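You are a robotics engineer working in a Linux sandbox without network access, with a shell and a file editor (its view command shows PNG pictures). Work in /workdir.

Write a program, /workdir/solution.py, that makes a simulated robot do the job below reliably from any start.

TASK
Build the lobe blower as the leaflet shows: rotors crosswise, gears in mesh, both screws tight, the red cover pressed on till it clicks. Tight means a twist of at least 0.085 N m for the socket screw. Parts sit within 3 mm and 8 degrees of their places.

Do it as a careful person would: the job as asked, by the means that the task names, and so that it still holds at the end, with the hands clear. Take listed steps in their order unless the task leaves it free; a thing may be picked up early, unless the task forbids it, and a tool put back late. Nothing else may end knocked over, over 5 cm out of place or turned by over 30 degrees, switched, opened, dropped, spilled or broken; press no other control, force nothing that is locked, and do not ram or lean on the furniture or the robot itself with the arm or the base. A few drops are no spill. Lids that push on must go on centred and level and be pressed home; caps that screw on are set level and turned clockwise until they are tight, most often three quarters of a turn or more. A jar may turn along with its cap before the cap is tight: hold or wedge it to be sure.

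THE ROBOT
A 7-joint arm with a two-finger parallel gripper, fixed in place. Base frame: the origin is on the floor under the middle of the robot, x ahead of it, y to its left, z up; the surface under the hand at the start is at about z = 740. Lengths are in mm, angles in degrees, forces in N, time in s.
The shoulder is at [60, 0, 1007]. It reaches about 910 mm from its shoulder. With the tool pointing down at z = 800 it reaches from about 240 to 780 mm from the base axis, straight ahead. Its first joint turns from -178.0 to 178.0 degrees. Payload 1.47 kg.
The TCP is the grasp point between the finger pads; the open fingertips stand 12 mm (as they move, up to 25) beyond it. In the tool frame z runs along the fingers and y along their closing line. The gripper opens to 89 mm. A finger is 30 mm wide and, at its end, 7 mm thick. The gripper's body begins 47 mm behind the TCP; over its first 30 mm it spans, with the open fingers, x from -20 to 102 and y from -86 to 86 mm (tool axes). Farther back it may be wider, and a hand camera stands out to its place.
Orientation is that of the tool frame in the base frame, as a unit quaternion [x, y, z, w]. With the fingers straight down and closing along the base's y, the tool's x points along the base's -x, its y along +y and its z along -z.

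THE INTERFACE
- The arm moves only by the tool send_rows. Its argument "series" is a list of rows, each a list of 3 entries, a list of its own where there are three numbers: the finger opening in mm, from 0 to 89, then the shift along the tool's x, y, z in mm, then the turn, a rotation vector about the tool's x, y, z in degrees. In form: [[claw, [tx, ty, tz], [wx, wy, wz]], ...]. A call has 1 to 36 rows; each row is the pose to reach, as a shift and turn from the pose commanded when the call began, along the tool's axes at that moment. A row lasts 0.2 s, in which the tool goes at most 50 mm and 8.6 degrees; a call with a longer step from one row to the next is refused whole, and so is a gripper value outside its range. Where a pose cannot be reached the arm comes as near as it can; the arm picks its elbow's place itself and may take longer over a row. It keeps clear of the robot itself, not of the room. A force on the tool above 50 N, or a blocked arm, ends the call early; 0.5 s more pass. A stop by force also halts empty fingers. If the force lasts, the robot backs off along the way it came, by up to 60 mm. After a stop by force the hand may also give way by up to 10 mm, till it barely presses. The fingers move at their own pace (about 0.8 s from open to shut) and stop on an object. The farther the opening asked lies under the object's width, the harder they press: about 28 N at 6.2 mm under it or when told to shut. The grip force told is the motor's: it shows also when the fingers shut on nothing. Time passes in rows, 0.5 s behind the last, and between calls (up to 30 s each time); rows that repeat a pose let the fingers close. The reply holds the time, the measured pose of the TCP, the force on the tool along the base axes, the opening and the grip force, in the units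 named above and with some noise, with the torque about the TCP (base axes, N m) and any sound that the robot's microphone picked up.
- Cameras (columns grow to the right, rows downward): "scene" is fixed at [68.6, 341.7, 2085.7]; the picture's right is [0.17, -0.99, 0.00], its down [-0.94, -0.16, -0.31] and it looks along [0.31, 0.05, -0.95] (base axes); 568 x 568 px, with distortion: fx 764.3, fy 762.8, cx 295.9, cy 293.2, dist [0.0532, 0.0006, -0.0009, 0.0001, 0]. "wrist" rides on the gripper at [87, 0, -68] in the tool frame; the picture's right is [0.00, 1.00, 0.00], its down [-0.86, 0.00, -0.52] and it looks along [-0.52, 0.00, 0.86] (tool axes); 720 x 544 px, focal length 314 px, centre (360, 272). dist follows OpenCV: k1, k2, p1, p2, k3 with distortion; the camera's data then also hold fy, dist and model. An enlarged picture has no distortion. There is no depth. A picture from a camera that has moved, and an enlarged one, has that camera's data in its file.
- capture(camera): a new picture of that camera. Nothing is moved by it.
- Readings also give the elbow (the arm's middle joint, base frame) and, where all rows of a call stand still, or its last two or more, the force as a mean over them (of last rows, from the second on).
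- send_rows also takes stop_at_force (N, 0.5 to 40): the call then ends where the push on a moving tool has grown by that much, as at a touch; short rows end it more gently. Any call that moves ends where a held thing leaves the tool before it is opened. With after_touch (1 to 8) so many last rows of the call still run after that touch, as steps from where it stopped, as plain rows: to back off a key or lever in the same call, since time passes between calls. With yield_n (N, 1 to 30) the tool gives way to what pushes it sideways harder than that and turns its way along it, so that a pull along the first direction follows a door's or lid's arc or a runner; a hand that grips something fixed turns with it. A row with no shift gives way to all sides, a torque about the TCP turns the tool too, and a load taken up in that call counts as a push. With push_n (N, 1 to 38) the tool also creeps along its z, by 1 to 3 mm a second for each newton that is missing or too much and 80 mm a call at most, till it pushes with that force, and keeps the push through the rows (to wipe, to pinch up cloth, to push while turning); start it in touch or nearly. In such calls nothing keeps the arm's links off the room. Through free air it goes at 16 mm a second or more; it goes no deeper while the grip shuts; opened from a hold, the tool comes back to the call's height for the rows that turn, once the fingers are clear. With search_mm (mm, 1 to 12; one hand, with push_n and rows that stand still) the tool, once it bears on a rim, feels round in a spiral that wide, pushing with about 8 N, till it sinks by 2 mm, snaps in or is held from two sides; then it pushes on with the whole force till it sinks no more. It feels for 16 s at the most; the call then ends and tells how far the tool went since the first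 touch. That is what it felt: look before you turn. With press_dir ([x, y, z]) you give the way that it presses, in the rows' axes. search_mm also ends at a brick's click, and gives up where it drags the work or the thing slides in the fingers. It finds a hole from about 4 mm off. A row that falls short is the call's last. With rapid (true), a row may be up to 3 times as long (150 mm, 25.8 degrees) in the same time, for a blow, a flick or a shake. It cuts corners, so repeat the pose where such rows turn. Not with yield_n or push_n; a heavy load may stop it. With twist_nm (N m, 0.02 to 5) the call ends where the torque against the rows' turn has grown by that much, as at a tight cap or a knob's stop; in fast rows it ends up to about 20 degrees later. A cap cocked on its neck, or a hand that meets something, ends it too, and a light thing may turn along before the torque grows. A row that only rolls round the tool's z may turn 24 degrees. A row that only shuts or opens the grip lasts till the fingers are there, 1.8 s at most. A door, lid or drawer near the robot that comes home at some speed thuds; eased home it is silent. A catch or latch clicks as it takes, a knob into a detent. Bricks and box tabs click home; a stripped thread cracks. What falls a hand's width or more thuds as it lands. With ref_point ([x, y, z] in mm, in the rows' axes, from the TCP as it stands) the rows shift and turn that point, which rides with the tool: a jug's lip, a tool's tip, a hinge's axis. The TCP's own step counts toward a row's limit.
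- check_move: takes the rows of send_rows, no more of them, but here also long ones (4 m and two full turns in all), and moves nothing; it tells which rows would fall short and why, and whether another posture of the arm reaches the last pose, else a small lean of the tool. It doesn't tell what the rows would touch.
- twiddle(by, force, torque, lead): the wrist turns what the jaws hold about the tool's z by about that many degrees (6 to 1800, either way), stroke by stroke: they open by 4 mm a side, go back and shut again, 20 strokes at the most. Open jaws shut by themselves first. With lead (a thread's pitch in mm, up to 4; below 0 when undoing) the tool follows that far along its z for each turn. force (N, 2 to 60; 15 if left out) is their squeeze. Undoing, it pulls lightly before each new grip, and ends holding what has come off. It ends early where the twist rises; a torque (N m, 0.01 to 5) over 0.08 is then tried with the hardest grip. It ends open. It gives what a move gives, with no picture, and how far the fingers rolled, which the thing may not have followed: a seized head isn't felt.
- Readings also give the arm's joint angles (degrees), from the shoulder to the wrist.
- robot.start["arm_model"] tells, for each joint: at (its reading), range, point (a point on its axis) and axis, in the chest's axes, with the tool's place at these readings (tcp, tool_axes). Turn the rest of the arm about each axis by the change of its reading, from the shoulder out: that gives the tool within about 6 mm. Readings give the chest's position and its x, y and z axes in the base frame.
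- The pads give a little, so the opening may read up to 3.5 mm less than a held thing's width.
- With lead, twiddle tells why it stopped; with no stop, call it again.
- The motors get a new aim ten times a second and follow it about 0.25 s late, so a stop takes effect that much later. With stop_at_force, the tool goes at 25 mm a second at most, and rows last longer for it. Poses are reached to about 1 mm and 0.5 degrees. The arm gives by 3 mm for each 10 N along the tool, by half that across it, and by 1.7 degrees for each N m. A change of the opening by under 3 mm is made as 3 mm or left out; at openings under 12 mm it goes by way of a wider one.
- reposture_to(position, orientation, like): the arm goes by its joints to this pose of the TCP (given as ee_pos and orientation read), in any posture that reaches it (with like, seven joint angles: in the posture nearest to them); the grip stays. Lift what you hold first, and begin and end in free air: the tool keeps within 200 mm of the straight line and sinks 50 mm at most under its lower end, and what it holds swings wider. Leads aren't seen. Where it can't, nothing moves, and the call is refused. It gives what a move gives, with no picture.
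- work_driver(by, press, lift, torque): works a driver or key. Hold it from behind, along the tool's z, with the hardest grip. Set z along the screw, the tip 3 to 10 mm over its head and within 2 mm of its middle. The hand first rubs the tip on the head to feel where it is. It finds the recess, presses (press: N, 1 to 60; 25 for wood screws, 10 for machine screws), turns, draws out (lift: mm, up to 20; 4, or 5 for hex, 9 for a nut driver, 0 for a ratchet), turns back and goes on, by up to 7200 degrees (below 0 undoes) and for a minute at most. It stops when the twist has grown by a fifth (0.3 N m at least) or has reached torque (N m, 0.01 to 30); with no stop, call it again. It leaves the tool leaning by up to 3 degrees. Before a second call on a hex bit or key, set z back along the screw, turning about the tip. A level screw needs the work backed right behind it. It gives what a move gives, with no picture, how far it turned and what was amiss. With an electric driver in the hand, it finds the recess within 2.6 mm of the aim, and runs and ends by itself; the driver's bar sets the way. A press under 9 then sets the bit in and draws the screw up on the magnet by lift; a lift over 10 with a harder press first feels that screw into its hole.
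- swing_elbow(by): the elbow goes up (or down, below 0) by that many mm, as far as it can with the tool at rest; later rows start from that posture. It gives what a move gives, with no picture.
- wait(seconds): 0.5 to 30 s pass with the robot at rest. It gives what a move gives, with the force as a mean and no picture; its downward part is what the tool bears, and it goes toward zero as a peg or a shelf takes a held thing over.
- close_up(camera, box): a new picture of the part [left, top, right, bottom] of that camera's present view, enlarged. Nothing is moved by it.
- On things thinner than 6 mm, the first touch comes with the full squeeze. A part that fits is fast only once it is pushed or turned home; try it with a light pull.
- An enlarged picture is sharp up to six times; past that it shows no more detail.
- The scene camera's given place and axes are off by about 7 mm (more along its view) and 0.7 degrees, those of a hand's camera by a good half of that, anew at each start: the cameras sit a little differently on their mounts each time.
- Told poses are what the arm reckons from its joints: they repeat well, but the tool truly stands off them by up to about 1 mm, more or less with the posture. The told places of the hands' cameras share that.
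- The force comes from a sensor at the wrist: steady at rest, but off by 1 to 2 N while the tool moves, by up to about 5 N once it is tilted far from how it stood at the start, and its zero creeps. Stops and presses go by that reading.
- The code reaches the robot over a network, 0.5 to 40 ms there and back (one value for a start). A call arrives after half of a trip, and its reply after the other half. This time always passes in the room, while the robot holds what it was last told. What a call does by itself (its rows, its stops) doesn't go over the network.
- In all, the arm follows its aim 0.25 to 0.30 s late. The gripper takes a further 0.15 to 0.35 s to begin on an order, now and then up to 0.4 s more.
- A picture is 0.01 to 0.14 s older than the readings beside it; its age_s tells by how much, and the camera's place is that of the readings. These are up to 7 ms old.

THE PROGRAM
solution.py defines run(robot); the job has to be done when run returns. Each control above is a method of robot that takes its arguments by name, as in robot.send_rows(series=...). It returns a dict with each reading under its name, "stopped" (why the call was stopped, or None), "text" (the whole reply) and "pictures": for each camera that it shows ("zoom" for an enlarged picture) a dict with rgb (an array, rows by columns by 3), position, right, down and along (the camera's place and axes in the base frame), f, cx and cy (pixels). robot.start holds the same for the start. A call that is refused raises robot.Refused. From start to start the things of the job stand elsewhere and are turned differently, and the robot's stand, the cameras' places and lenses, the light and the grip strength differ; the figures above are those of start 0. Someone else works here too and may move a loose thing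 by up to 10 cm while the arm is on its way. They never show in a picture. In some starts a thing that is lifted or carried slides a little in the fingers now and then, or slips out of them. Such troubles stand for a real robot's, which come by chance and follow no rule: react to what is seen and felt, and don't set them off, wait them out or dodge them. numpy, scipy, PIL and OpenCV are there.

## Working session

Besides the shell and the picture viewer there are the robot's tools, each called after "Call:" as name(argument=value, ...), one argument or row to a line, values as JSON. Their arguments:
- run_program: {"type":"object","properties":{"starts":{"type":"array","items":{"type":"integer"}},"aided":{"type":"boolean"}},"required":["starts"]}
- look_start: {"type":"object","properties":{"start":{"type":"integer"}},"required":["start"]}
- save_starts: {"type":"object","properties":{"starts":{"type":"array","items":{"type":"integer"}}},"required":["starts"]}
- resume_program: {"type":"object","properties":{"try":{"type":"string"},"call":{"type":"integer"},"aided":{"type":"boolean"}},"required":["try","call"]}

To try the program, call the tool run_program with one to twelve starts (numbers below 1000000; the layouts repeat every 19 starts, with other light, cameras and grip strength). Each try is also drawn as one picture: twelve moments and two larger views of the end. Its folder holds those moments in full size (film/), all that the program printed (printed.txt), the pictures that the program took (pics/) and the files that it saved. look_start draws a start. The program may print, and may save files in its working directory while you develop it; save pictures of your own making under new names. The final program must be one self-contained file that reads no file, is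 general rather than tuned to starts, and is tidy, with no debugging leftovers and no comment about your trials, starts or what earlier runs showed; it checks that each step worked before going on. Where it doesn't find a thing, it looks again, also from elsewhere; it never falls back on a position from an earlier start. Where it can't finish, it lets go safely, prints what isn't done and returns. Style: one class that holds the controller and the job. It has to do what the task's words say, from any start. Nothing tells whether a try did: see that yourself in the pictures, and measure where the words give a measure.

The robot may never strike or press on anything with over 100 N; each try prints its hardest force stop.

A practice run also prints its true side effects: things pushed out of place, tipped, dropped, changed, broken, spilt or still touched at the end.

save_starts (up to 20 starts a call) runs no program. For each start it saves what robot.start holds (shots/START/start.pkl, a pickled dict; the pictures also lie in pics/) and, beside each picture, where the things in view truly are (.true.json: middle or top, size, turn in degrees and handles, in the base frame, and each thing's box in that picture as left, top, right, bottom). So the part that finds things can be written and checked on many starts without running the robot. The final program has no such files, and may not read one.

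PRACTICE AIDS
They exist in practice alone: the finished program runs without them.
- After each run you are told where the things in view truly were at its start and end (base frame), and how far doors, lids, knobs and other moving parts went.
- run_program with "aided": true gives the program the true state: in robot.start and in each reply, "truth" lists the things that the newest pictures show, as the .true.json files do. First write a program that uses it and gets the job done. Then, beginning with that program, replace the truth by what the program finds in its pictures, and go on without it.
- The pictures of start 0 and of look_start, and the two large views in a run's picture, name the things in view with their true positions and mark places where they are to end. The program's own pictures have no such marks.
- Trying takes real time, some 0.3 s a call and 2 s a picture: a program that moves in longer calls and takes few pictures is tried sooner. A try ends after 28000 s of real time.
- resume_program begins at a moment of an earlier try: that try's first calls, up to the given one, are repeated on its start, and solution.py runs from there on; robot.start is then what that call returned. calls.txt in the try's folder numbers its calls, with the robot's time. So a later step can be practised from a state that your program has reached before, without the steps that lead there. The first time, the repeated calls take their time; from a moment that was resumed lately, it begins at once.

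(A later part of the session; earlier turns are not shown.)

```bash
cd /workdir; cat src/a_geom.py; cat dev/dry.py | head -60; cat dev/tab.py; cat dev/lg.sh; cat dev/sub.py
```

```text
"""Builds the lobe blower with the arm, its wrist camera and its force sensor.

Lengths are in mm, angles in degrees and forces in N. Poses are 4 x 4 matrices in the robot's base
frame. A part's own frame lies in the middle of its foot, with z up and x along its length.
"""
import re
from functools import lru_cache
from itertools import islice, product
from types import SimpleNamespace

import cv2
import numpy as np
from numpy.linalg import inv, norm
from scipy.ndimage import gaussian_filter1d
from scipy.optimize import least_squares
from scipy.spatial import cKDTree
from scipy.spatial.transform import Rotation

# ------------------------------------------------------------------------------------ poses

UP = np.array([0.0, 0.0, 1.0])
CRUISE = 105.0  # the hand and its load travel this high over the bench, above every loose part


def frame(shift=(0, 0, 0), turn=(0, 0, 0)):
    """The pose with this place and this rotation vector."""
    pose = np.eye(4)
    pose[:3, :3] = cv2.Rodrigues(np.radians(np.array(turn, float)))[0]
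    pose[:3, 3] = shift
    return pose


def flat(x=0.0, y=0.0, z=0.0, yaw=0.0):
    return frame((x, y, z), (0, 0, yaw))


def shifted(pose, by):
    pose = pose.copy()
    pose[:3, 3] += by
    return pose


def moved(pose, points):
    return np.asarray(points, float) @ pose[:3, :3].T + pose[:3, 3]


def turn_of(pose):
    return Rotation.from_matrix(pose[:3, :3]).as_rotvec(degrees=True)


def yaw_of(pose):
    return np.degrees(np.arctan2(pose[1, 0], pose[0, 0]))


def tilt_of(pose):
    return np.degrees(np.arccos(np.clip(pose[2, 2], -1, 1)))


def wrap(angle, period=360):
    return (angle + period / 2) % period - period / 2


def unit(vectors):
    return vectors / np.maximum(norm(vectors, axis=-1, keepdims=True), 1e-9)


def heading(angle):
    return np.array([np.cos(np.radians(angle)), np.sin(np.radians(angle)), 0.0])


def apart(first, second):
    """Distance and angle between two poses."""
    step = inv(first) @ second
    return norm(step[:3, 3]), norm(turn_of(step))


def offset_of(pose, origin):
    """Shift (mm) and turn (rad) from one pose to another, in base axes."""
    return np.r_[pose[:3, 3] - origin[:3, 3], np.radians(turn_of(pose @ inv(origin)))]


def with_offset(pose, offset):
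    turned = frame(turn=np.degrees(offset[3:])) @ pose
    turned[:3, 3] = pose[:3, 3] + offset[:3]
    return turned


def between(first, second, share):
    step = inv(first) @ second
    return first @ frame(step[:3, 3] * share, turn_of(step) * share)


# -------------------------------------------------------------------------------------- arm

SHOULDER = np.array([60.0, 0.0, 1007.0])
UPPER_ARM, FOREARM = 297.67, 351.16
FINGERS_DOWN = frame(turn=(180, 0, 0))
EYE = frame((86.5, 0, -67.9)) @ frame(turn=(0, -31.1, 0)) @ flat(yaw=90)


def posture(tool):
    """Joint angles, elbow and wrist for a tool pose with the elbow up; None if it is out of reach."""
    x, z = tool[:3, 0], tool[:3, 2]
    flange = tool[:3, 3] - 246.8 * z - SHOULDER
    forearm = unit(flange * (1, 1, 0))
    for _ in range(10):
        offset = unit(forearm - z * (forearm @ z))
        wrist = flange - 76 * offset
        span = np.clip(norm(wrist), 100, UPPER_ARM + FOREARM - 0.01)
        aim = np.degrees(np.arctan2(np.hypot(*wrist[:2]), wrist[2]))
        excess = UPPER_ARM ** 2 - FOREARM ** 2
        upper = aim - np.degrees(np.arccos((span ** 2 + excess) / (2 * UPPER_ARM * span)))
        lower = aim + np.degrees(np.arccos((span ** 2 - excess) / (2 * FOREARM * span))) + 12.75
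        swivel = np.degrees(np.arctan2(wrist[1], wrist[0]))
        out = heading(swivel)
        forearm = out * np.sin(np.radians(lower)) + UP * np.cos(np.radians(lower))
    side = np.array([-out[1], out[0], 0])
    joints = np.array([
        swivel, upper - 10.16, 0, lower - upper + 10.16,
        np.degrees(np.arctan2(z @ side, z @ np.cross(side, forearm))),
        np.degrees(np.arccos(np.clip(forearm @ z, -1, 1))),
        np.degrees(np.arctan2(-offset @ tool[:3, 1], offset @ x))])
    if (not 150 < norm(wrist) < UPPER_ARM + FOREARM - 6 or abs(swivel) > 108 or joints[3] > 177
            or abs(joints[4]) > 110 or not 14 < joints[5] < 150 or abs(joints[6]) > 158
            or offset @ unit(forearm - z * (forearm @ z)) < 0.9999):
        return None
    elbow = UPPER_ARM * (out * np.sin(np.radians(upper)) + UP * np.cos(np.radians(upper)))
    return SimpleNamespace(joints=joints, elbow=SHOULDER + elbow, wrist=SHOULDER + wrist)


def compliance(tool):
    """How far the TCP shifts (mm) and turns (rad) for each N and N mm on it, in base axes."""
    give = np.diag([0, 0, 0.13, 0, 0, 0])
    for pivot, softness in ((SHOULDER, 1.95e-6), (moved(tool, (0, 0, -246.8)), 4.2e-6)):
        lever = np.r_[np.cross(np.eye(3), tool[:3, 3] - pivot).T, np.eye(3)]
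        give = give + softness * lever @ lever.T
    return give


def polar(tool):
    """A tool pose as azimuth, radius, height, spin and two angles of lean, seen from the shoulder."""
    x, y = tool[:2, 3] - SHOULDER[:2]
    azimuth = np.degrees(np.arctan2(y, x))
    local = flat(yaw=-azimuth) @ tool @ FINGERS_DOWN
    lean = unit(np.cross(UP, local[:3, 2])) * tilt_of(local)
    spin = yaw_of(frame(turn=-lean) @ local)
    return np.array([azimuth, np.hypot(x, y), tool[2, 3], spin, lean[0], lean[1]])


def from_polar(azimuth, radius, height, spin, lean_x=0.0, lean_y=0.0):
    return (flat(*SHOULDER[:2], 0, azimuth) @ frame((radius, 0, height), (lean_x, lean_y, 0))
            @ flat(yaw=spin) @ FINGERS_DOWN)


# ----------------------------------------------------------------------------------- solids


def block(half_x, half_y, radius, low, high, x=0.0, y=0.0):
    """An upright prism whose outline is a rectangle with round corners."""
    return (x, y, half_x, half_y, radius, low, high)


def disc(radius, low, high, x=0.0, y=0.0):
    return block(radius, radius, radius, low, high, x, y)


def gap(points, solids):
    """Distance of each point from the nearest solid, negative inside."""
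    x, y, half_x, half_y, radius, low, high = np.asarray(solids, float).T
    along = abs(points[..., :1] - x) - half_x + radius
    across = abs(points[..., 1:2] - y) - half_y + radius
    side = (np.hypot(np.maximum(along, 0), np.maximum(across, 0))
            + np.minimum(np.maximum(along, across), 0) - radius)
    end = np.maximum(low - points[..., 2:], points[..., 2:] - high)
    outside = np.hypot(np.maximum(side, 0), np.maximum(end, 0))
    return (outside + np.minimum(np.maximum(side, end), 0)).min(-1)


def outline(solid, step=4.0, arc=9):
    """Points and outward normals round a prism, counter-clockwise."""
    x, y, half_x, half_y, radius = solid[:5]
    points, normals = [], []
    for quarter, (a, b) in enumerate([(half_x, half_y), (half_y, half_x)] * 2):
        count = int(2 * (b - radius) / step)
        run = ((np.arange(count) + 0.5) / max(count, 1) * 2 - 1) * (b - radius)
        angles = np.r_[np.zeros(count), (np.arange(arc) + 0.5) / arc * np.pi / 2]
        normal = np.c_[np.cos(angles), np.sin(angles), 0 * angles]
        inner = np.c_[np.full(count + arc, a - radius), np.r_[run, np.full(arc, b - radius)], 0 * angles]
        points.append(moved(flat(x, y, 0, 90 * quarter), inner + radius * normal))
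        normals.append(moved(flat(yaw=90 * quarter), normal))
    return np.vstack(points), np.vstack(normals)


def skin(solids, step=5.0):
    """Points on the sides and tops of some solids."""
    points = []
    for solid in solids:
        x, y, half_x, half_y, radius, low, high = solid
        rim = outline(solid, step, 2 + int(radius / step))[0]
        points += [rim + z * UP for z in np.linspace(low, high, 2 + int((high - low) / step / 1.5))]
        top = np.array(list(product(x + np.arange(step - half_x, half_x, step * 1.5),
                                    y + np.arange(step - half_y, half_y, step * 1.5), [high])))
        if len(top):
            points.append(top[gap(top, [solid]) < 0.01])
    return np.vstack(points)


def fingertip(opening):
    """How far the fingertips stand beyond the TCP."""
    return np.sqrt(55 ** 2 - (opening / 2 - 9) ** 2) - 29.9


@lru_cache(maxsize=None)
def hand(opening):
    """The fingers, and with some room to spare their links, the body and the camera, in tool axes."""
    tip, half = fingertip(opening), opening / 2
    reach = np.interp(opening, [8, 22, 58, 89], [53, 59, 72, 82]) + 6
    height = np.interp(opening, [8, 22, 58, 89], [-38, -42, -53, -66]) + 8
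    solids = []
    for side in (-1, 1):
        for half_x, inner, outer, low, high in (
                (15.5, half, half + 7, tip - 39, tip),
                (7.5, half + 7, half + 14, tip - 45, tip - 8),
                (16, half, half + 21, -70, tip - 37),
                (16, half, (half + 21 + reach) / 2, -80, (tip - 37 + height) / 2),
                (16, half, reach, -95, height)):
            solids.append(block(half_x, (outer - inner) / 2, 0.5, low, high, 0, side * (inner + outer) / 2))
    return np.array(solids + [
        block(28, 53, 5, -100, -43), block(41, 54, 10, -155, -95), block(17, 30, 3, -123, -77, -46),
        block(22, 19, 3, -103, -61, 88), block(38, 19, 3, -132, -90, 55), disc(52, -290, -150)])


def corners(solids):
    x, y, half_x, half_y, _, low, high = np.asarray(solids, float).T
    return np.stack([np.c_[x + a * half_x, y + b * half_y, z]
                     for a, b, z in product((-1, 1), (-1, 1), (low, high))], 1)


def underside(tool, opening):
    """The height of the hand's lowest point."""
    return moved(tool, corners(hand(round(opening))))[..., 2].min()


def way_up(tool):
    """The way on which open fingers leave a part without brushing it, scaled to rise by one."""
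    way = UP - tool[:3, 1] * tool[2, 1]
    return way / max(way[2], 0.2)
import sys,os,pickle,glob,json,time
os.environ['OMP_NUM_THREADS']='1'; os.environ['OPENBLAS_NUM_THREADS']='1'
exec(open('dev/off.py').read())
exec(compile(''.join(open(f).read() for f in sorted(glob.glob('src/[e-g]_*.py'))),'cls','exec'))
def racks(T):
    d=[p for k,p in T if k=='dowel']; c=[p for k,p in T if k=='screw']; mid=lambda x:(x[0][:3,3]+x[1][:3,3])/2*[1,1,0]+[0,0,740]; y=yaw_of(d[0])
    R=flat(*mid(c),y)@flat(35)
    return [('dowel rack',flat(*mid(d),y)@flat(-70)),('screw rack',R),('key',R@flat(50,0,5,90))]
class Fake:
    class Refused(Exception): pass
    def __init__(s,i):
        s.start=pickle.load(open(f'shots/{i}/start.pkl','rb')); s.T=frame(s.start['ee_pos'],Rotation.from_quat(s.start['orientation']).as_rotvec(degrees=True)); s.op=89; s.t=0; s.b=None; s.bad=0
    def rep(s,stop=None):
        return {'ee_pos':s.T[:3,3],'orientation':Rotation.from_matrix(s.T[:3,:3]).as_quat(),'wrist_force':[0,0,0],'wrist_torque':[0,0,0],'opening':s.op,'stopped':stop,'text':'heard: snap','joint angles':[0]*7,'t':s.t}
    def send_rows(s,series,**k):
        assert 1<=len(series)<=36; A=s.T; P=A
        for c,t,w in series:
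            Q=A@frame(t,w); d,a=apart(P,Q); r=turn_of(inv(P)@Q)
            assert d<=50 and (a<=8.6 or a<=24 and norm(r[:2])<.05 and d<1.5),(d,a,r)
            if not posture(Q): s.bad+=1
            P=Q
        s.T=P; s.t+=.2*len(series)+.5; s.op=series[-1][0] or s.b.want
        return s.rep()
    def reposture_to(s,position,orientation,like): s.T=frame(position,Rotation.from_quat(orientation).as_rotvec(degrees=True)); return s.rep()
class B(BlowerBuilder):
    def survey(s):
        T=layout(s.i); T+=racks(T)
        s.things=[SimpleNamespace(kind=k,pose=p,home=p,lost=False,seat=None,failed=[]) for k,p in T]; s.base=s.the('base'); s.want=10
        if s.i in LEAF: s.things.append(SimpleNamespace(kind='leaflet',pose=LEAF[s.i],home=None,lost=False,seat=None,failed=[]))
        s.repose(from_polar(0,500,1080,90))
    def spot(s,t,reach=8): return True
    def measure_grip(s): return True
    def sits(s,p): p.pose=s.base.pose@p.seat; return True
    def grasp(s,part,g):
        s.want=g.width; s.notes.append('%s%s%s'%(part.kind[:3],round(tilt_of(g.grip@FINGERS_DOWN)) or '','' if g.fits else '!')); super().grasp(part,g)
    def run_down(s,p): s.want=10; super().run_down(p)
    def press(s,goal,force,tare,step=2):
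        s.straight(shifted(goal,UP*(3 if s.held and s.held.kind=='key' and step==1.5 else .9))); return .9
    def turn_key(s,a):
        super().turn_key(a); s.k=getattr(s,'k',0)+1 if a<0 else 0
        return 200*(s.k>12)
    def park(s): s.notes.append('park'); super().park()
    def draw_near(s):
        p=s.base.pose; super().draw_near()
        if apart(p,s.base.pose)[0]>1: s.notes.append('slide%.0f'%apart(p,s.base.pose)[0])
def likeness(views,eye,kind,points): return np.ones(points.shape[:-1])
LEAF={}
for i in map(int,sys.argv[1:]):
    t=time.process_time(); R=Fake(i); b=B(R); R.b=b; b.i=i; b.notes=[]; print('L',i,end=' '); b.build(); print('   ',*b.notes,'sim %.0f cpu %.0f bad %d'%(R.t,time.process_time()-t,R.bad),flush=True)
import sys,re,glob
for run in sys.argv[1:]:
  for d in sorted(glob.glob('/workdir/runs/%s*'%run)):
    out=[];cur=None;ph=0
    for l in open(d+'/log.txt'):
        m=re.search(r'> (install|tighten|put_back) ?(.*)',l)
        if m: cur=[(m[2].strip() or m[1][:3])[:3] if m[1]=='install' else m[1][:3].upper()]; out.append(cur); ph=0
        if '> press_home' in l or '> park' in l and cur and cur[0]!='PUT': ph=1
        if 'choose_grasp' in l: ph=0
        m=re.search(r'press z (\S+) short (\S+)',l)
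        if m and cur and not ph: cur.append(float(m[1]))
    print(d.split('/')[-1][4:],' '.join('%s%d'%(c[0],len(c)-1) for c in out))
#!/bin/bash
# usage: lg.sh run from to
awk -v a=$2 -v b=$3 '$1>=a && $1<=b' /workdir/runs/$1/log.txt | sed -e 's/stopped in row/row/; s/: the force on the tool changed by as much.*F \[/ guard F [/; s/  */ /g' | cut -c1-${4:-170}
def sub(p,*pairs):
    p='/workdir/'+p; s=open(p).read()
    for a,b in pairs:
        assert s.count(a)==1,(a,s.count(a))
        s=s.replace(a,b)
    open(p,'w').write(s)
```

```bash
cd /workdir; python3 dev/tab.py 025; ls runs | tail -20
```

```text
start31 bea2 bea2 dow2 dow2 cas2 rot3 rot3 hea4 scr2 scr2 TIG1 TIG1 PUT2 bea3 bea3 gea3 gea3 cov3
start32 bea2 bea2 dow2 dow2 cas2 rot3 rot18 hea0 hea0 hea10 scr17 scr15 scr2 scr0 scr0 scr0 scr0
start33 bea2 bea2 dow2 dow2 cas2 rot3 rot3 hea4 scr2 scr2 TIG1 TIG1 PUT2 bea3 bea3 gea3 gea3 cov3
start34 bea2 bea2 dow2 dow2 cas10 cas13 rot3 rot18 rot12 rot15 rot7 hea4 scr2 scr2 TIG1 TIG1 PUT9 bea3 bea3 gea3 gea3 cov7
023_start1
023_start12
023_start13
023_start2
023_start3
023_start4
023_start5
023_start7
023_start8
024_start0
024_start2
024_start3
024_start4
024_start5
024_start7
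025_start31
025_start32
025_start33
025_start34
026_start34
```

```bash
cd /workdir; grep -n "install\|put_back\|tighten" runs/025_start34/log.txt | cut -c1-80; dev/lg.sh 025_start34 320 400 150
```

```text
26:   50   77.6  > install bearing
37:  114  181.9  > install bearing
48:  186  270.3  > install dowel
59:  255  352.8  > install dowel
70:  319  428.6  > install casing
87:  387  508.7  RAISE install RuntimeError("the casing doesn't go home")
90:  389  511.4  > install casing
109:  479  610.4  > install rotor
119:  525  665.1  > install rotor
147:  628  780.3  > install rotor
166:  697  854.4  > install rotor
214:  820  997.6  > install rotor
228:  880 1066.9  > install head plate
239:  926 1124.8  > install screw
266: 1054 1330.4  > install screw
292: 1182 1533.0  > tighten key
310: 1224 1588.1  > tighten key
334: 1262 1637.5  > put_back key
348: 1334 1718.4  > install bearing
360: 1404 1808.0  > install bearing
372: 1476 1900.0  > install gear
382: 1516 1946.5  > install gear
396: 1570 2009.3  > install cover
 322 431.9 spot casing True pic 35 [1.0] [ 286.86 -114.96 740.35 113.36 0.01] TRUE d=[ 0.1 -0. -0.8] dyaw=-0.4 tilt=0/0.0 z=[ 0. 37.] 
 330 445.0 measure_grip True pic 36 [0.98, 0.99] [ 0.1 -0.3 0.1] [-0.2 -0.4 -0.1] op 58.1 TRUE d=[-0.3 -0.5 -0.3] dyaw=-0.2 tilt=0/0.1 z=[105. 143.] 
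 333 450.6 spot base True pic 37 [0.87] [ 455.6 -101.33 740.74 66.68 0.05] TRUE d=[ 0.4 -0.7 -1.2] dyaw=0.3 tilt=0/0.0 z=[ 0. 25.] 
 337 454.5 measure_grip True pic 38 [0.91, 0.92] [0. 0.2 0.1] [-0.4 0. -0.2] op 58.1 TRUE d=[ 0.1 -0.8 0.1] dyaw=-0.0 tilt=0/0.3 z=[ 91. 128.] 
 344 462.4 press z 80.7 short 3.2 F [-0.5 1.1 8.7]/6 op 58.1 
 349 467.8 press z 79.4 short 1.9 F [ 1.5 -0.8 6.9]/6 op 58.1 
 354 473.3 press z 79.1 short 1.6 F [1.4 0.4 6.9]/6 op 58.1 
 359 478.7 press z 79.6 short 2.1 F [1.3 1.9 6.8]/6 op 58.1 
 364 484.1 press z 78.8 short 1.3 F [-0.3 -0.9 7.1]/6 op 58.1 
 368 488.3 press z 78.9 short 1.4 F [0.3 0.3 6.2]/6 op 58.1 
 373 493.7 press z 78.7 short 1.2 F [0.5 0.6 7.4]/6 op 58.1 
 377 497.9 press z 78.8 short 1.3 F [-1. 0.7 6.2]/6 op 58.1 
 382 503.2 press z 78.4 short 0.9 F [ 0. -0.5 6.7]/6 op 58.1 
 383 504.5 STOP send_rows row 4 guard F [2.2, 1.5, -2.5]
 385 506.8 press z 76.1 short 52.3 F [1.2 1.5 9.4]/9 op 58.1 
 387 508.7 RAISE install RuntimeError("the casing doesn't go home")
 387 508.7 PRINT Trying again, as the casing doesn't go home.
 387 508.7 > back_off 
 389 511.4 > install casing
 392 513.9 spot base True pic 39 [0.89] [ 455.26 -101.3 740.64 66.66 0.05] TRUE d=[ 0.7 -0.7 -1.1] dyaw=0.3 tilt=0/0.1 z=[ 0. 25.] 
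 395 517.0 measure_grip True pic 40 [0.89, 0.46] [-1.4 -0.2 -0.1] [ 0.7 -4.9 0.3] op 58.1 TRUE d=[-0.3 -0.3 -0.2] dyaw=0.4 tilt=5/4.7 z=[ 85. 133.] 
```

```bash
cd /workdir; dev/lg.sh 025_start34 400 880 140 | cut -c6-; dev/lg.sh 025_start34 1262 1334 140 | cut -c6-;  dev/lg.sh 025_start34 1570 1700 140 | cut -c6-
```

```text
526.7 press z 81.1 short 3.6 F [-0.5 0.6 7.7]/6 op 58.1 
532.1 press z 81.1 short 3.6 F [0. 0.2 8.3]/6 op 58.1 
537.5 press z 81.0 short 3.5 F [-0.3 0.9 8.5]/6 op 58.1 
542.9 press z 81.0 short 3.5 F [-0.1 0. 6.1]/6 op 58.1 
548.3 press z 81.0 short 3.5 F [ 0.3 -0.2 6.9]/6 op 58.1 
553.7 press z 80.8 short 3.3 F [-0.9 0.8 8.7]/6 op 58.1 
559.1 press z 81.0 short 3.5 F [ 0.5 -0.5 6.7]/6 op 58.1 
565.7 press z 80.6 short 3.1 F [-1.3 0.5 9.7]/6 op 58.1 
571.0 press z 80.3 short 2.8 F [0.1 0.9 6.8]/6 op 58.1 
576.4 press z 80.6 short 3.1 F [ 0.8 -0.2 6.3]/6 op 58.1 
581.8 press z 80.7 short 3.2 F [-1. -0.1 8.6]/6 op 58.1 
587.2 press z 76.4 short -1.1 F [ 0.1 -0.7 -0.3]/6 op 58.1 
590.2 STOP send_rows row 12 guard F [1.5, 0.4, -4.2]
604.0 press z 24.0 short 0.3 F [0.9 2.6 1.2]/9 op 58.1 
605.9 > draw_near 
610.4 standing casing -0.7 pic 41 [0.94, 0.93] TRUE d=[-0.3 -0.7 -1.1] dyaw=0.3 tilt=0/0.1 z=[25. 62.] 
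610.4 > install rotor
610.4 choose_grasp rotor (10, 0, 225, 0) op 26 fits True tilt 0 pinch [ 0. 0. -6.] r 551 
614.0 spot rotor True pic 42 [0.74] [ 596.39 -120.61 740.06 142.04 0.02] TRUE d=[ 0.6 -0.4 -0.6] dyaw=-0.0 tilt=0/0.0 z=[ 0. 91.] 
624.9 measure_grip True pic 43 [0.7, 0.8] [0.2 0.1 0. ] [-0.1 0.2 -0.6] op 9.5 TRUE d=[ 0.7 -0.2 0.3] dyaw=-0.4 tilt=0/0.5 z=[106. 197.
627.9 spot base True pic 44 [0.96] [ 455.24 -101.63 740.42 66.65 0.05] TRUE d=[ 0.8 -0.4 -0.9] dyaw=0.4 tilt=0/0.1 z=[ 0. 25.] 
632.9 measure_grip True pic 45 [0.62, 0.61, 0.63] [-0.4 -0.1 0. ] [-0.1 -0.8 0.4] op 9.5 TRUE d=[-0.2 -0.8 -0.3] dyaw=0.5 tilt=0/0.7 z=
647.0 press z 44.6 short -1.9 F [-0.1 0. 0.1]/4 op 9.5 
654.5 press z 20.1 short -0.4 F [-0.1 0.4 0.1]/4 op 9.5 
659.2 press z 12.7 short 1.2 F [-1.4 0.9 7.2]/7 op 9.5 
665.1 standing rotor -0.8 pic 46 [0.93, 0.89] TRUE d=[ 0.1 -0.7 -0.9] dyaw=-0.6 tilt=0/0.1 z=[ 13. 104.] 
665.1 > install rotor
665.1 choose_grasp rotor (10, 0, 345, 0) op 26 fits True tilt 0 pinch [ 0. 0. -6.] r 374 
669.4 spot rotor True pic 47 [0.8] [344.58 242.63 740.07 27.35 0.01] TRUE d=[ 0.4 0.4 -0.6] dyaw=-0.3 tilt=0/0.0 z=[ 0. 91.] 
680.3 measure_grip True pic 48 [0.78, 0.78] [-0.2 0.2 0. ] [-0.5 0.1 -0.2] op 9.5 TRUE d=[ 0.8 -0.7 -0.2] dyaw=-0.4 tilt=0/0.5 z=[105. 
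683.9 spot base True pic 49 [0.98] [ 455.2 -101.58 740.37 66.62 0.06] TRUE d=[ 0.8 -0.4 -0.9] dyaw=0.4 tilt=0/0.1 z=[ 0. 25.] 
689.2 measure_grip True pic 50 [0.62, 0.61, 0.62] [-1.4 0.1 -0. ] [-0.1 -1.1 0.1] op 9.5 TRUE d=[ 0.8 -0.6 -0.5] dyaw=0.1 tilt=1/1.2 z=
702.2 press z 48.4 short 1.9 F [-1. 1.3 6.2]/4 op 9.5 
706.4 press z 48.5 short 2.0 F [-0.5 0.8 4.3]/4 op 9.5 
710.6 press z 48.3 short 1.8 F [-0.5 -0.2 4.7]/4 op 9.5 
714.8 press z 48.1 short 1.6 F [-1.1 0.7 4.6]/4 op 9.5 
720.2 press z 47.8 short 1.3 F [-1.1 0.1 5.6]/4 op 9.5 
724.4 press z 48.1 short 1.6 F [-0.7 0.2 4.6]/4 op 9.5 
729.8 press z 47.4 short 0.9 F [-0.6 0.7 5.6]/4 op 9.5 
730.7 STOP send_rows row 2 guard F [0.3, -0.2, -2.0]
732.9 press z 47.2 short 26.7 F [-0.7 0.7 4.4]/4 op 9.5 
737.1 press z 47.3 short 26.8 F [-1.3 2.5 5.2]/4 op 9.5 
742.5 press z 46.8 short 26.3 F [0.1 0.9 4.8]/4 op 9.5 
746.7 press z 47.2 short 26.7 F [-1.9 0.7 6.1]/4 op 9.5 
750.9 press z 46.9 short 26.4 F [-0.7 0.6 4.4]/4 op 9.5 
755.1 press z 47.0 short 26.5 F [-0.1 1.7 5.5]/4 op 9.5 
760.5 press z 46.9 short 26.4 F [1.1 1.9 4.8]/4 op 9.5 
764.7 press z 46.7 short 26.2 F [-0.9 0.1 5.3]/4 op 9.5 
767.8 press z 48.8 short 28.3 F [0.4 1.4 4.7]/4 op 9.5 
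772.0 press z 49.2 short 28.7 F [ 0. -0.2 5.5]/4 op 9.5 
776.4 press z 48.6 short 28.1 F [-0.5 0.8 4.4]/4 op 9.5 
777.4 RAISE lower RuntimeError("the rotor doesn't go in")
777.4 PRINT Trying again, as the rotor doesn't go in.
777.4 > back_off 
780.3 > install rotor
782.3 spot base True pic 51 [0.98] [ 455.26 -101.56 740.4 66.63 0.06] TRUE d=[ 0.7 -0.5 -0.9] dyaw=0.4 tilt=0/0.1 z=[ 0. 25.] 
787.6 measure_grip True pic 52 [0.67, 0.58] [ 1. -0.2 0. ] [0.2 1. 0.2] op 9.5 TRUE d=[ 1.4 -1.1 0.3] dyaw=-0.9 tilt=5/1.3 z=[ 58. 154.
801.4 press z 47.2 short 0.7 F [-0.4 0.3 5.1]/4 op 9.5 
802.4 STOP send_rows row 2 guard F [0.3, -0.2, -1.9]
804.5 press z 47.2 short 26.7 F [-0.1 0.7 4.8]/4 op 9.5 
808.9 press z 47.3 short 26.8 F [-1.1 0.9 5. ]/4 op 9.5 
813.1 press z 47.2 short 26.7 F [0.1 1.7 4.5]/4 op 9.5 
816.2 press z 49.1 short 28.6 F [0. 0.5 4.1]/4 op 9.5 
821.5 press z 47.2 short 26.7 F [-1.2 0.5 4.5]/4 op 9.5 
825.8 press z 47.4 short 26.9 F [-1.3 0.2 4.6]/4 op 9.5 
830.0 press z 48.7 short 28.2 F [ 0.7 -0.7 5.9]/4 op 9.5 
835.4 press z 47.0 short 26.5 F [0. 1.4 4.2]/4 op 9.5 
839.6 press z 49.0 short 28.5 F [-0.1 -0.5 5.7]/4 op 9.5 
845.0 press z 48.8 short 28.3 F [-0.7 0.2 6. ]/4 op 9.5 
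850.5 press z 48.1 short 27.6 F [ 0. -1.2 5.6]/4 op 9.5 
851.5 RAISE lower RuntimeError("the rotor doesn't go in")
851.5 PRINT Trying again, as the rotor doesn't go in.
851.5 > back_off 
854.4 > install rotor
856.5 spot base True pic 53 [0.99] [ 455.21 -101.62 740.55 66.62 0.06] TRUE d=[ 0.8 -0.4 -1. ] dyaw=0.4 tilt=0/0.1 z=[ 0. 25.] 
861.8 measure_grip True pic 54 [0.67, 0.63] [ 1.3 0.1 -0. ] [-0.1 1.5 -0.8] op 9.5 TRUE d=[ 1.2 -0.8 0.5] dyaw=-0.5 tilt=5/1.8 z=[ 60. 
871.5 press z 47.8 short 1.3 F [-0.9 -0.2 4.2]/4 op 9.5 
875.7 press z 47.8 short 1.3 F [-1.2 -0.7 4.9]/4 op 9.5 
880.0 press z 47.8 short 1.3 F [-1.1 0.2 4.7]/4 op 9.5 
885.3 press z 47.4 short 0.9 F [-1.9 0.3 7. ]/4 op 9.5 
886.3 STOP send_rows row 2 guard F [-0.2, -0.1, -1.8]
888.4 press z 47.5 short 27.0 F [-0.3 1.6 4.1]/4 op 9.5 
891.5 press z 48.8 short 28.3 F [-0.2 0.3 4.7]/4 op 9.5 
896.9 press z 48.4 short 27.9 F [-0.5 0.5 6.4]/4 op 9.5 
901.1 press z 49.0 short 28.5 F [0.7 0.4 5.8]/4 op 9.5 
905.3 press z 48.6 short 28.1 F [ 0.5 -1.1 4.1]/4 op 9.5 
909.5 press z 48.5 short 28.0 F [-0.7 0.1 4.5]/4 op 9.5 
913.7 press z 48.5 short 28.0 F [-0.5 0.3 4.7]/4 op 9.5 
919.1 press z 47.5 short 27.0 F [-2.5 0.5 6.7]/4 op 9.5 
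923.3 press z 48.4 short 27.9 F [0.8 0.1 5.9]/4 op 9.5 
927.5 press z 48.7 short 28.2 F [ 0.1 -0.6 5.9]/4 op 9.5 
933.1 press z 47.5 short 27.0 F [-0.5 0.4 5.3]/4 op 9.5 
934.1 RAISE lower RuntimeError("the rotor doesn't go in")
934.1 PRINT Trying again, as the rotor doesn't go in.
934.1 > back_off 
937.0 > review 
937.0 > put_away 
937.0 > park 
937.0 measure_grip True pic 55 [0.79, 0.6] [ 3.2 -0.3 -0.2] [ 0.3 3.5 -0.2] op 9.5 TRUE d=[ 0.9 -0.9 0.7] dyaw=-0.8 tilt=4/3.6 z=[113. 
944.6 measure_grip True pic 56 [0.88, 0.84] [ 0.8 -0.1 -0.1] [0.1 0.7 0.2] op 9.5 TRUE d=[1. 0.4 0.4] dyaw=-0.8 tilt=1/1.0 z=[ 11. 103.
952.4 press z -1.1 short 0.4 F [-1. -0.6 7.1]/4 op 9.5 
958.6 > find key
964.9 spot key True pic 57 [0.73] [ 532.13 -472.19 745.42 -0.23 1.64] 
964.9 > find screw
967.2 spot screw True pic 58 [0.88] [ 530.21 -404.76 745.37 90.06 0.32] TRUE d=[-0.3 -0.4 -0.9] dyaw=0.0 tilt=0/0.3 z=[ 5. 66.] 
967.2 > find screw
969.1 spot screw True pic 59 [0.86] [ 530.5 -364.86 745.37 90.06 0.35] TRUE d=[-0.5 -0.3 -0.9] dyaw=0.0 tilt=0/0.4 z=[ 5. 66.] 
969.1 > find cover
971.7 spot cover True pic 60 [0.96] [ 412.94 -465.18 740.54 3.41 0.01] TRUE d=[ 0.1 0.2 -0.5] dyaw=-0.4 tilt=0/0.0 z=[ 0. 38.] 
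971.7 > find head plate
974.7 spot head plate True pic 61 [0.99] [ 427.72 -269.87 740.05 20.66 0. ] TRUE d=[ 0.3 -0.1 -0. ] dyaw=0.3 tilt=0/0.0 z=[ 0. 18.] 
974.7 > find rotor
979.0 spot rotor True pic 62 [0.75] [365.89 149.72 740.07 41.31 0.01] TRUE d=[ 0.1 0.3 -0.6] dyaw=-0.3 tilt=0/0.0 z=[ 0. 91.] 
979.0 > find gear
983.0 spot gear True pic 63 [0.96] [ 302.41 -241.22 740.45 68.53 0. ] TRUE d=[-0.4 -0.8 -1. ] dyaw=-0.5 tilt=0/0.0 z=[ 0. 17.] 
983.0 > find gear
987.1 spot gear True pic 64 [0.93] [ 332.37 -472.88 740.46 -64.6 0. ] TRUE d=[-0.4 -0.1 -1. ] dyaw=-0.4 tilt=0/0.0 z=[ 0. 17.] 
987.1 > find bearing
995.1 spot bearing True pic 65 [0.96] [559.56 369.19 740.4 0. 0. ] TRUE d=[ 0.4 -0.2 -0.9] dyaw=0.0 tilt=0/0.0 z=[ 0. 15.] 
995.1 > find bearing
997.6 spot bearing True pic 66 [0.92] [469.47 284.43 740.38 0. 0. ] TRUE d=[ 0.5 0.6 -0.9] dyaw=0.0 tilt=0/0.0 z=[ 0. 15.] 
997.6 > install rotor
997.6 choose_grasp rotor (10, 0, 330, 0) op 26 fits True tilt 0 pinch [ 0. 0. -6.] r 341 
1000.4 spot rotor True pic 67 [0.82] [365.5 149.78 739.76 41.29 0.03] TRUE d=[ 0.5 0.2 -0.3] dyaw=-0.3 tilt=0/0.0 z=[ 0. 91.] 
1011.2 measure_grip True pic 68 [0.83, 0.82] [ 0. -0.3 0. ] [-0.2 -0.4 -0. ] op 9.9 TRUE d=[ 0.8 -0.1 0.4] dyaw=-0.2 tilt=0/0.4 z=[105.
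1014.0 spot base True pic 69 [0.98] [ 455.31 -101.7 740.48 66.64 0.06] TRUE d=[ 0.7 -0.3 -1. ] dyaw=0.4 tilt=0/0.1 z=[ 0. 25.] 
1018.5 measure_grip True pic 70 [0.69, 0.62] [-1.3 0.2 -0. ] [-0.1 -1.1 -0.2] op 9.9 TRUE d=[ 0.4 -1.3 0.4] dyaw=-1.0 tilt=0/1.3 z=[ 59
1027.3 press z 48.5 short 2.0 F [-1.1 -0.5 5.3]/4 op 9.9 
1031.5 press z 48.6 short 2.1 F [-1.3 0.2 4.8]/4 op 9.9 
1036.9 press z 48.5 short 2.0 F [-0.9 -0.4 5.2]/4 op 9.9 
1041.1 press z 48.6 short 2.1 F [-1.3 0.4 4.4]/4 op 9.9 
1046.5 press z 45.7 short -0.8 F [-0.4 0.1 -0.3]/4 op 9.9 
1054.0 press z 20.5 short -0.0 F [ 0.4 0.2 -0.5]/4 op 9.9 
1060.9 press z 12.3 short 0.8 F [ 2.2 -0.4 8.5]/7 op 9.9 
1066.9 standing rotor -0.3 pic 71 [0.88, 0.87] TRUE d=[ 0.3 -0. -1. ] dyaw=-0.6 tilt=0/0.1 z=[ 13. 104.] 
1066.9 > install head plate
1066.9 choose_grasp head plate (58, 0, 0, 0) op 74 fits True tilt 0 pinch [ 0. 0. -6.] r 456 
 1637.5 > put_back key
 1637.5 > park 
 1637.5 measure_grip True pic 93 [0.85, 0.86] [-0.8 0.6 -0. ] [-0.3 -0.4 0.1] op 14.1 
 1643.0 spot screw hole True pic 94 [1.0] [ 530.22 -469.74 772.41 -0. 0. ] 
 1648.2 measure_grip True pic 95 [0.75, 0.79] [ 3.7 -0.2 -0.1] [ 0.1 1.8 -0.1] op 14.1 
 1659.8 press z 31.8 short 4.3 F [-0.3 0.2 7.5]/6 op 14.1 
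 1666.4 press z 31.6 short 4.1 F [0.6 0. 6.6]/6 op 14.1 
 1672.9 press z 31.6 short 4.1 F [ 0. -0.1 7. ]/6 op 14.1 
 1679.4 press z 31.6 short 4.1 F [ 0.4 -0.1 7.3]/6 op 14.1 
 1686.0 press z 31.7 short 4.2 F [-0.6 0.7 7.7]/6 op 14.1 
 1692.5 press z 31.7 short 4.2 F [-0.1 0. 7.6]/6 op 14.1 
 1699.0 press z 31.6 short 4.1 F [ 0.6 -0.2 7.8]/6 op 14.1 
 1705.5 press z 27.2 short -0.3 F [0.3 0.1 0.2]/6 op 14.1 
 1712.4 press z 4.7 short 1.3 F [ 0.5 -0.1 5.7]/4 op 14.1 
 1718.4 > install bearing
 1718.4 choose_grasp bearing (22, 0, 105, 0) op 38 fits True tilt 0 pinch [ 0. 0. -6.] r 499 
 2009.3 standing gear -0.1 pic 115 [0.76, 0.76] TRUE d=[ 0.2 -0.4 -1.1] dyaw=-0.4 tilt=0/0.1 z=[ 87. 104.] 
 2009.3 > install cover
 2009.3 choose_grasp cover (46, 0, 180, 0) op 62 fits True tilt 0 pinch [ 0. 0. -6.] r 584 
 2018.5 spot cover True pic 116 [1.0] [ 412.28 -465.02 740.62 3.25 0. ] TRUE d=[ 0.7 0. -0.6] dyaw=-0.3 tilt=0/0.0 z=[ 0. 38.] 
 2030.9 measure_grip True pic 117 [0.86, 0.9] [ 0.1 -0.5 0. ] [-0.1 0.5 0.4] op 46.4 TRUE d=[ 0.6 -0.3 -0.2] dyaw=0.1 tilt=0/0.6 z=[105
 2038.3 spot base True pic 118 [0.92] [ 455.79 -101.95 740.73 66.4 0.06] TRUE d=[ 0.2 -0.1 -1.2] dyaw=-0.4 tilt=0/0.1 z=[ 0. 25.] 
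 2041.9 measure_grip True pic 119 [0.93, 0.92] [0.1 0. 0. ] [-0.1 0.2 -0.2] op 46.4 TRUE d=[ 0.3 -1.2 -0.3] dyaw=0.6 tilt=1/0.3 z=[112.
 2049.5 press z 99.7 short 0.3 F [0.1 0.1 0.1]/6 op 46.4 
 2064.3 press z 80.3 short 3.9 F [-3.8 0. 9.2]/6 op 46.4 
 2070.8 press z 80.3 short 3.9 F [-0.9 -1.8 6.8]/6 op 46.4 
 2077.4 press z 79.9 short 3.5 F [-1.1 -0.1 7.9]/6 op 46.4 
 2082.7 press z 80.0 short 3.6 F [-2.6 -0.6 7.3]/6 op 46.4 
 2088.1 press z 75.5 short -1.0 F [-0.1 -0.2 0.1]/6 op 46.4 
 2093.9 press z 73.1 short 2.3 F [-2.4 -0.8 16.5]/15 op 46.4 
 2099.9 > press_home cover
 2109.8 press z 110.3 short -0.2 F [0.2 0.2 2.4]/44 op 0.0 
 2116.8 HEARD ['heard: snap']
 2127.2 press z 108.5 short 1.0 F [-2.4 1.3 46.7]/44 op 0.0 
 2131.8 standing cover 0.0 pic 120 [1.0, 1.0] TRUE d=[ 0.2 -0.1 -0.7] dyaw=-0.4 tilt=0/0.1 z=[ 72. 110.] 
 2131.8 PRINT The blower is built.
 2131.8 > withdraw 
 2131.8 > back_off 
 2136.3 END cpu 78 pics 120
```

```bash
cd /workdir; grep -n "STOP" runs/025_start31/log.txt | head; grep -h -A6 "> press_home bearing" runs/025_start31/log.txt | cut -c1-150; grep -h "press z 2[0-9]" runs/025_start3[134]/log.txt | grep "/7 op" | cut -c1-120; grep -h -A4 "> press_home dowel" runs/025_start3[13]/log.txt | grep "press z" | cut -c1-150
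```

```text
134:  629  863.1      STOP send_rows stopped in row 4: the torque grew by the amount asked; the commanded pose is now the measured one F [0.4, -1.6, -0.1]
136:  635  873.4      STOP send_rows stopped in row 13: the torque grew by the amount asked; the commanded pose is now the measured one F [1.0, -2.1, 1.7]
138:  642  883.4      STOP send_rows stopped in row 2: the torque grew by the amount asked; the commanded pose is now the measured one F [0.6, -2.2, 0.0]
157:  737 1051.6      STOP send_rows stopped in row 14: the torque grew by the amount asked; the commanded pose is now the measured one F [0.3, -0.9, 0.3]
159:  743 1061.2      STOP send_rows stopped in row 2: the torque grew by the amount asked; the commanded pose is now the measured one F [0.7, -2.4, 1.0]
220:  916 1295.9      STOP send_rows stopped in row 3: the force on the tool passed its limit at 50 N (the readings are from after the stop); the c F [1.4, -1.7, 0.2]
   80  135.7    > press_home bearing
  106  168.0      press z 25.1 short -0.4 F [ 0.8  0.2 26.8]/44 op 0.0 
  108  170.4      press z 25.1 short 2.6 F [-2.5 -2.2 33.1]/33 op 0.0 
  112  175.8  > install bearing
  112  175.8    choose_grasp bearing (22, 0, 90, 0) op 38 fits True tilt 0 pinch [ 0.  0. -6.] r 529 
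  115  179.6    spot bearing True pic 22 [0.88] [313.24 463.96 739.95  -0.     0.  ] TRUE d=[-0.2 -1.  -0.4] dyaw=0.0 tilt=0/0.0 z=[ 0. 15.] 
  123  192.4    measure_grip True pic 23 [0.89, 0.89] [0.1 0.2 0. ] [ 0.   0.1 -0. ] op 22.0 TRUE d=[-0.3 -0.6 -0. ] dyaw=0.0 tilt=0/0.2 z=[105. 120.]
--
  152  226.7    > press_home bearing
  177  257.3      press z 25.7 short 0.2 F [-0.3  0.9 16.6]/44 op 0.0 
  180  260.8      press z 25.2 short 2.7 F [-0.3 -0.1 23.9]/23 op 0.0 
  184  266.2  > install dowel
  184  266.2    choose_grasp dowel (8, 0, 315, 0) op 24 fits True tilt 0 pinch [ 0.  0. -6.] r 635 
  187  269.6    spot dowel True pic 26 [0.92] [438.79 509.7  744.95 134.8    0.04] TRUE d=[-0.8 -0.7  0. ] dyaw=0.0 tilt=0/0.0 z=[ 5. 77.] 
  195  280.4    measure_grip True pic 27 [0.83, 0.73] [-0.1  0.1  0. ] [ 0.1 -0.1  0. ] op 7.6 TRUE d=[-0.4 -0.5  0.6] dyaw=0.0 tilt=0/0.2 z=[106. 178
--
  892 1266.9    > press_home bearing
  913 1291.7      press z 86.6 short -0.9 F [-0.2  0.9 28.3]/44 op 13.1 
  916 1295.9      STOP send_rows stopped in row 3: the force on the tool passed its limit at 50 N (the readings are from after the stop); the c F [1.4
  916 1295.9      press z 86.9 short 2.4 F [ 0.  -0.3  0.6]/34 op 7.6 
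  920 1300.6  > install bearing
  920 1300.6    choose_grasp bearing (22, 0, 75, 0) op 38 fits True tilt 0 pinch [ 0.  0. -6.] r 575 
  923 1305.2    spot bearing True pic 81 [0.9] [171.61 564.09 739.94   0.     0.  ] TRUE d=[-0.6 -1.1 -0.4] dyaw=0.0 tilt=0/0.0 z=[ 0. 15.] 
--
  965 1356.8    > press_home bearing
  986 1380.6      press z 86.7 short -0.8 F [-0.6 -1.1 19.9]/44 op 12.7 
  989 1384.1      press z 86.6 short 2.1 F [-1.2 -0.6 26.7]/26 op 12.7 
  993 1389.2  > install gear
  993 1389.2    choose_grasp gear (20, 0, 0, 0) op 36 fits True tilt 0 pinch [ 0.  0. -6.] r 451 
  995 1391.3    spot gear True pic 85 [0.95] [478.62 169.27 740.03 160.01   0.  ] TRUE d=[-0.6 -0.3 -0.5] dyaw=-0.0 tilt=0/0.0 z=[ 0. 17.] 
  995 1391.3    choose_grasp gear (20, 0, 225, 0) op 36 fits True tilt 0 pinch [ 0.  0. -6.] r 452 
  569  750.6    press z 22.6 short 1.4 F [-2.2 -2.4  9. ]/7 op 10.1 
  686  943.3    press z 22.5 short 1.3 F [-0.9 -0.9  9.8]/7 op 9.7 
  506  665.6    press z 24.7 short 3.4 F [-0.5  0.4  9.1]/7 op 9.6 
  608  835.8    press z 22.7 short 1.6 F [-2.3 -0.8  8.8]/7 op 9.6 
  959 1169.5    press z 22.8 short 1.7 F [-0.3  1.7  8.1]/7 op 9.5 
 1081 1368.7    press z 24.9 short 4.1 F [0.1 1.  8.3]/7 op 9.5 
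  243  337.1      press z 81.4 short -1.1 F [-0.4  0.3 27.4]/44 op 0.0 
  246  340.6      press z 81.4 short 1.9 F [ 0.  -0.4 34.3]/33 op 0.0 
  314  422.9      press z 82.4 short -0.1 F [ 0.3 -0.2 26.8]/44 op 0.0 
  318  427.6      press z 81.3 short 1.8 F [-0.2 -1.1 34.1]/33 op 0.0 
  228  318.9      press z 82.3 short -0.2 F [ 0.4 -0.1  0.9]/44 op 0.0 
  231  322.4      press z 81.9 short 2.4 F [0.6 0.1 7.7]/7 op 0.0 
  291  393.8      press z 82.5 short -0.0 F [0.3 0.1 0. ]/44 op 0.0 
  294  397.3      press z 82.0 short 2.5 F [-0.7  0.4  7.6]/6 op 0.0 
```

```bash
cd /workdir; ls runs/025_start31; cat runs/025_start31/printed.txt | head; sed -n 912,918p runs/025_start31/calls.txt | cut -c1-400; grep -l "passed its limit" runs/*/log.txt; grep -h "passed its limit" -B1 -A1 runs/*/log.txt | cut -c1-120
```

```text
calls.txt
ctx.pkl
end.pkl
film
film.png
log.txt
pics
printed.txt
solution.py
The blower is built.
912 1290.6 s send_rows
913 1291.7 s send_rows
914 1292.9 s send_rows
915 1294.1 s send_rows
916 1295.9 s send_rows
917 1296.9 s send_rows
918 1297.9 s send_rows
runs/022_start14/log.txt
runs/022_start2/log.txt
runs/022_start3/log.txt
runs/025_start31/log.txt
   76  134.3    press z 18.3 short 0.1 F [-1.5 -0.8 16.9]/15 op 22.0 
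   77  135.2    STOP send_rows stopped in row 2: the force on the tool passed its limit at 50 N (the readings are from a
   81  140.5    > press_home bearing
--
   76  130.1    press z 18.3 short 0.3 F [3.2 2.9 0.3]/15 op 21.6 
   77  131.0    STOP send_rows stopped in row 2: the force on the tool passed its limit at 50 N (the readings are from a
   81  136.5    > press_home bearing
--
  129  212.6    press z 22.4 short -0.1 F [0.4 0.7 6.1]/13 op 21.6 
  134  218.8    STOP send_rows stopped in row 3: the force on the tool passed its limit at 50 N (the readings are from a
  134  218.8    press z 17.6 short -0.3 F [1.  0.5 0.9]/15 op 21.6 
--
  913 1291.7      press z 86.6 short -0.9 F [-0.2  0.9 28.3]/44 op 13.1 
  916 1295.9      STOP send_rows stopped in row 3: the force on the tool passed its limit at 50 N (the readings are from
  916 1295.9      press z 86.9 short 2.4 F [ 0.  -0.3  0.6]/34 op 7.6 
```

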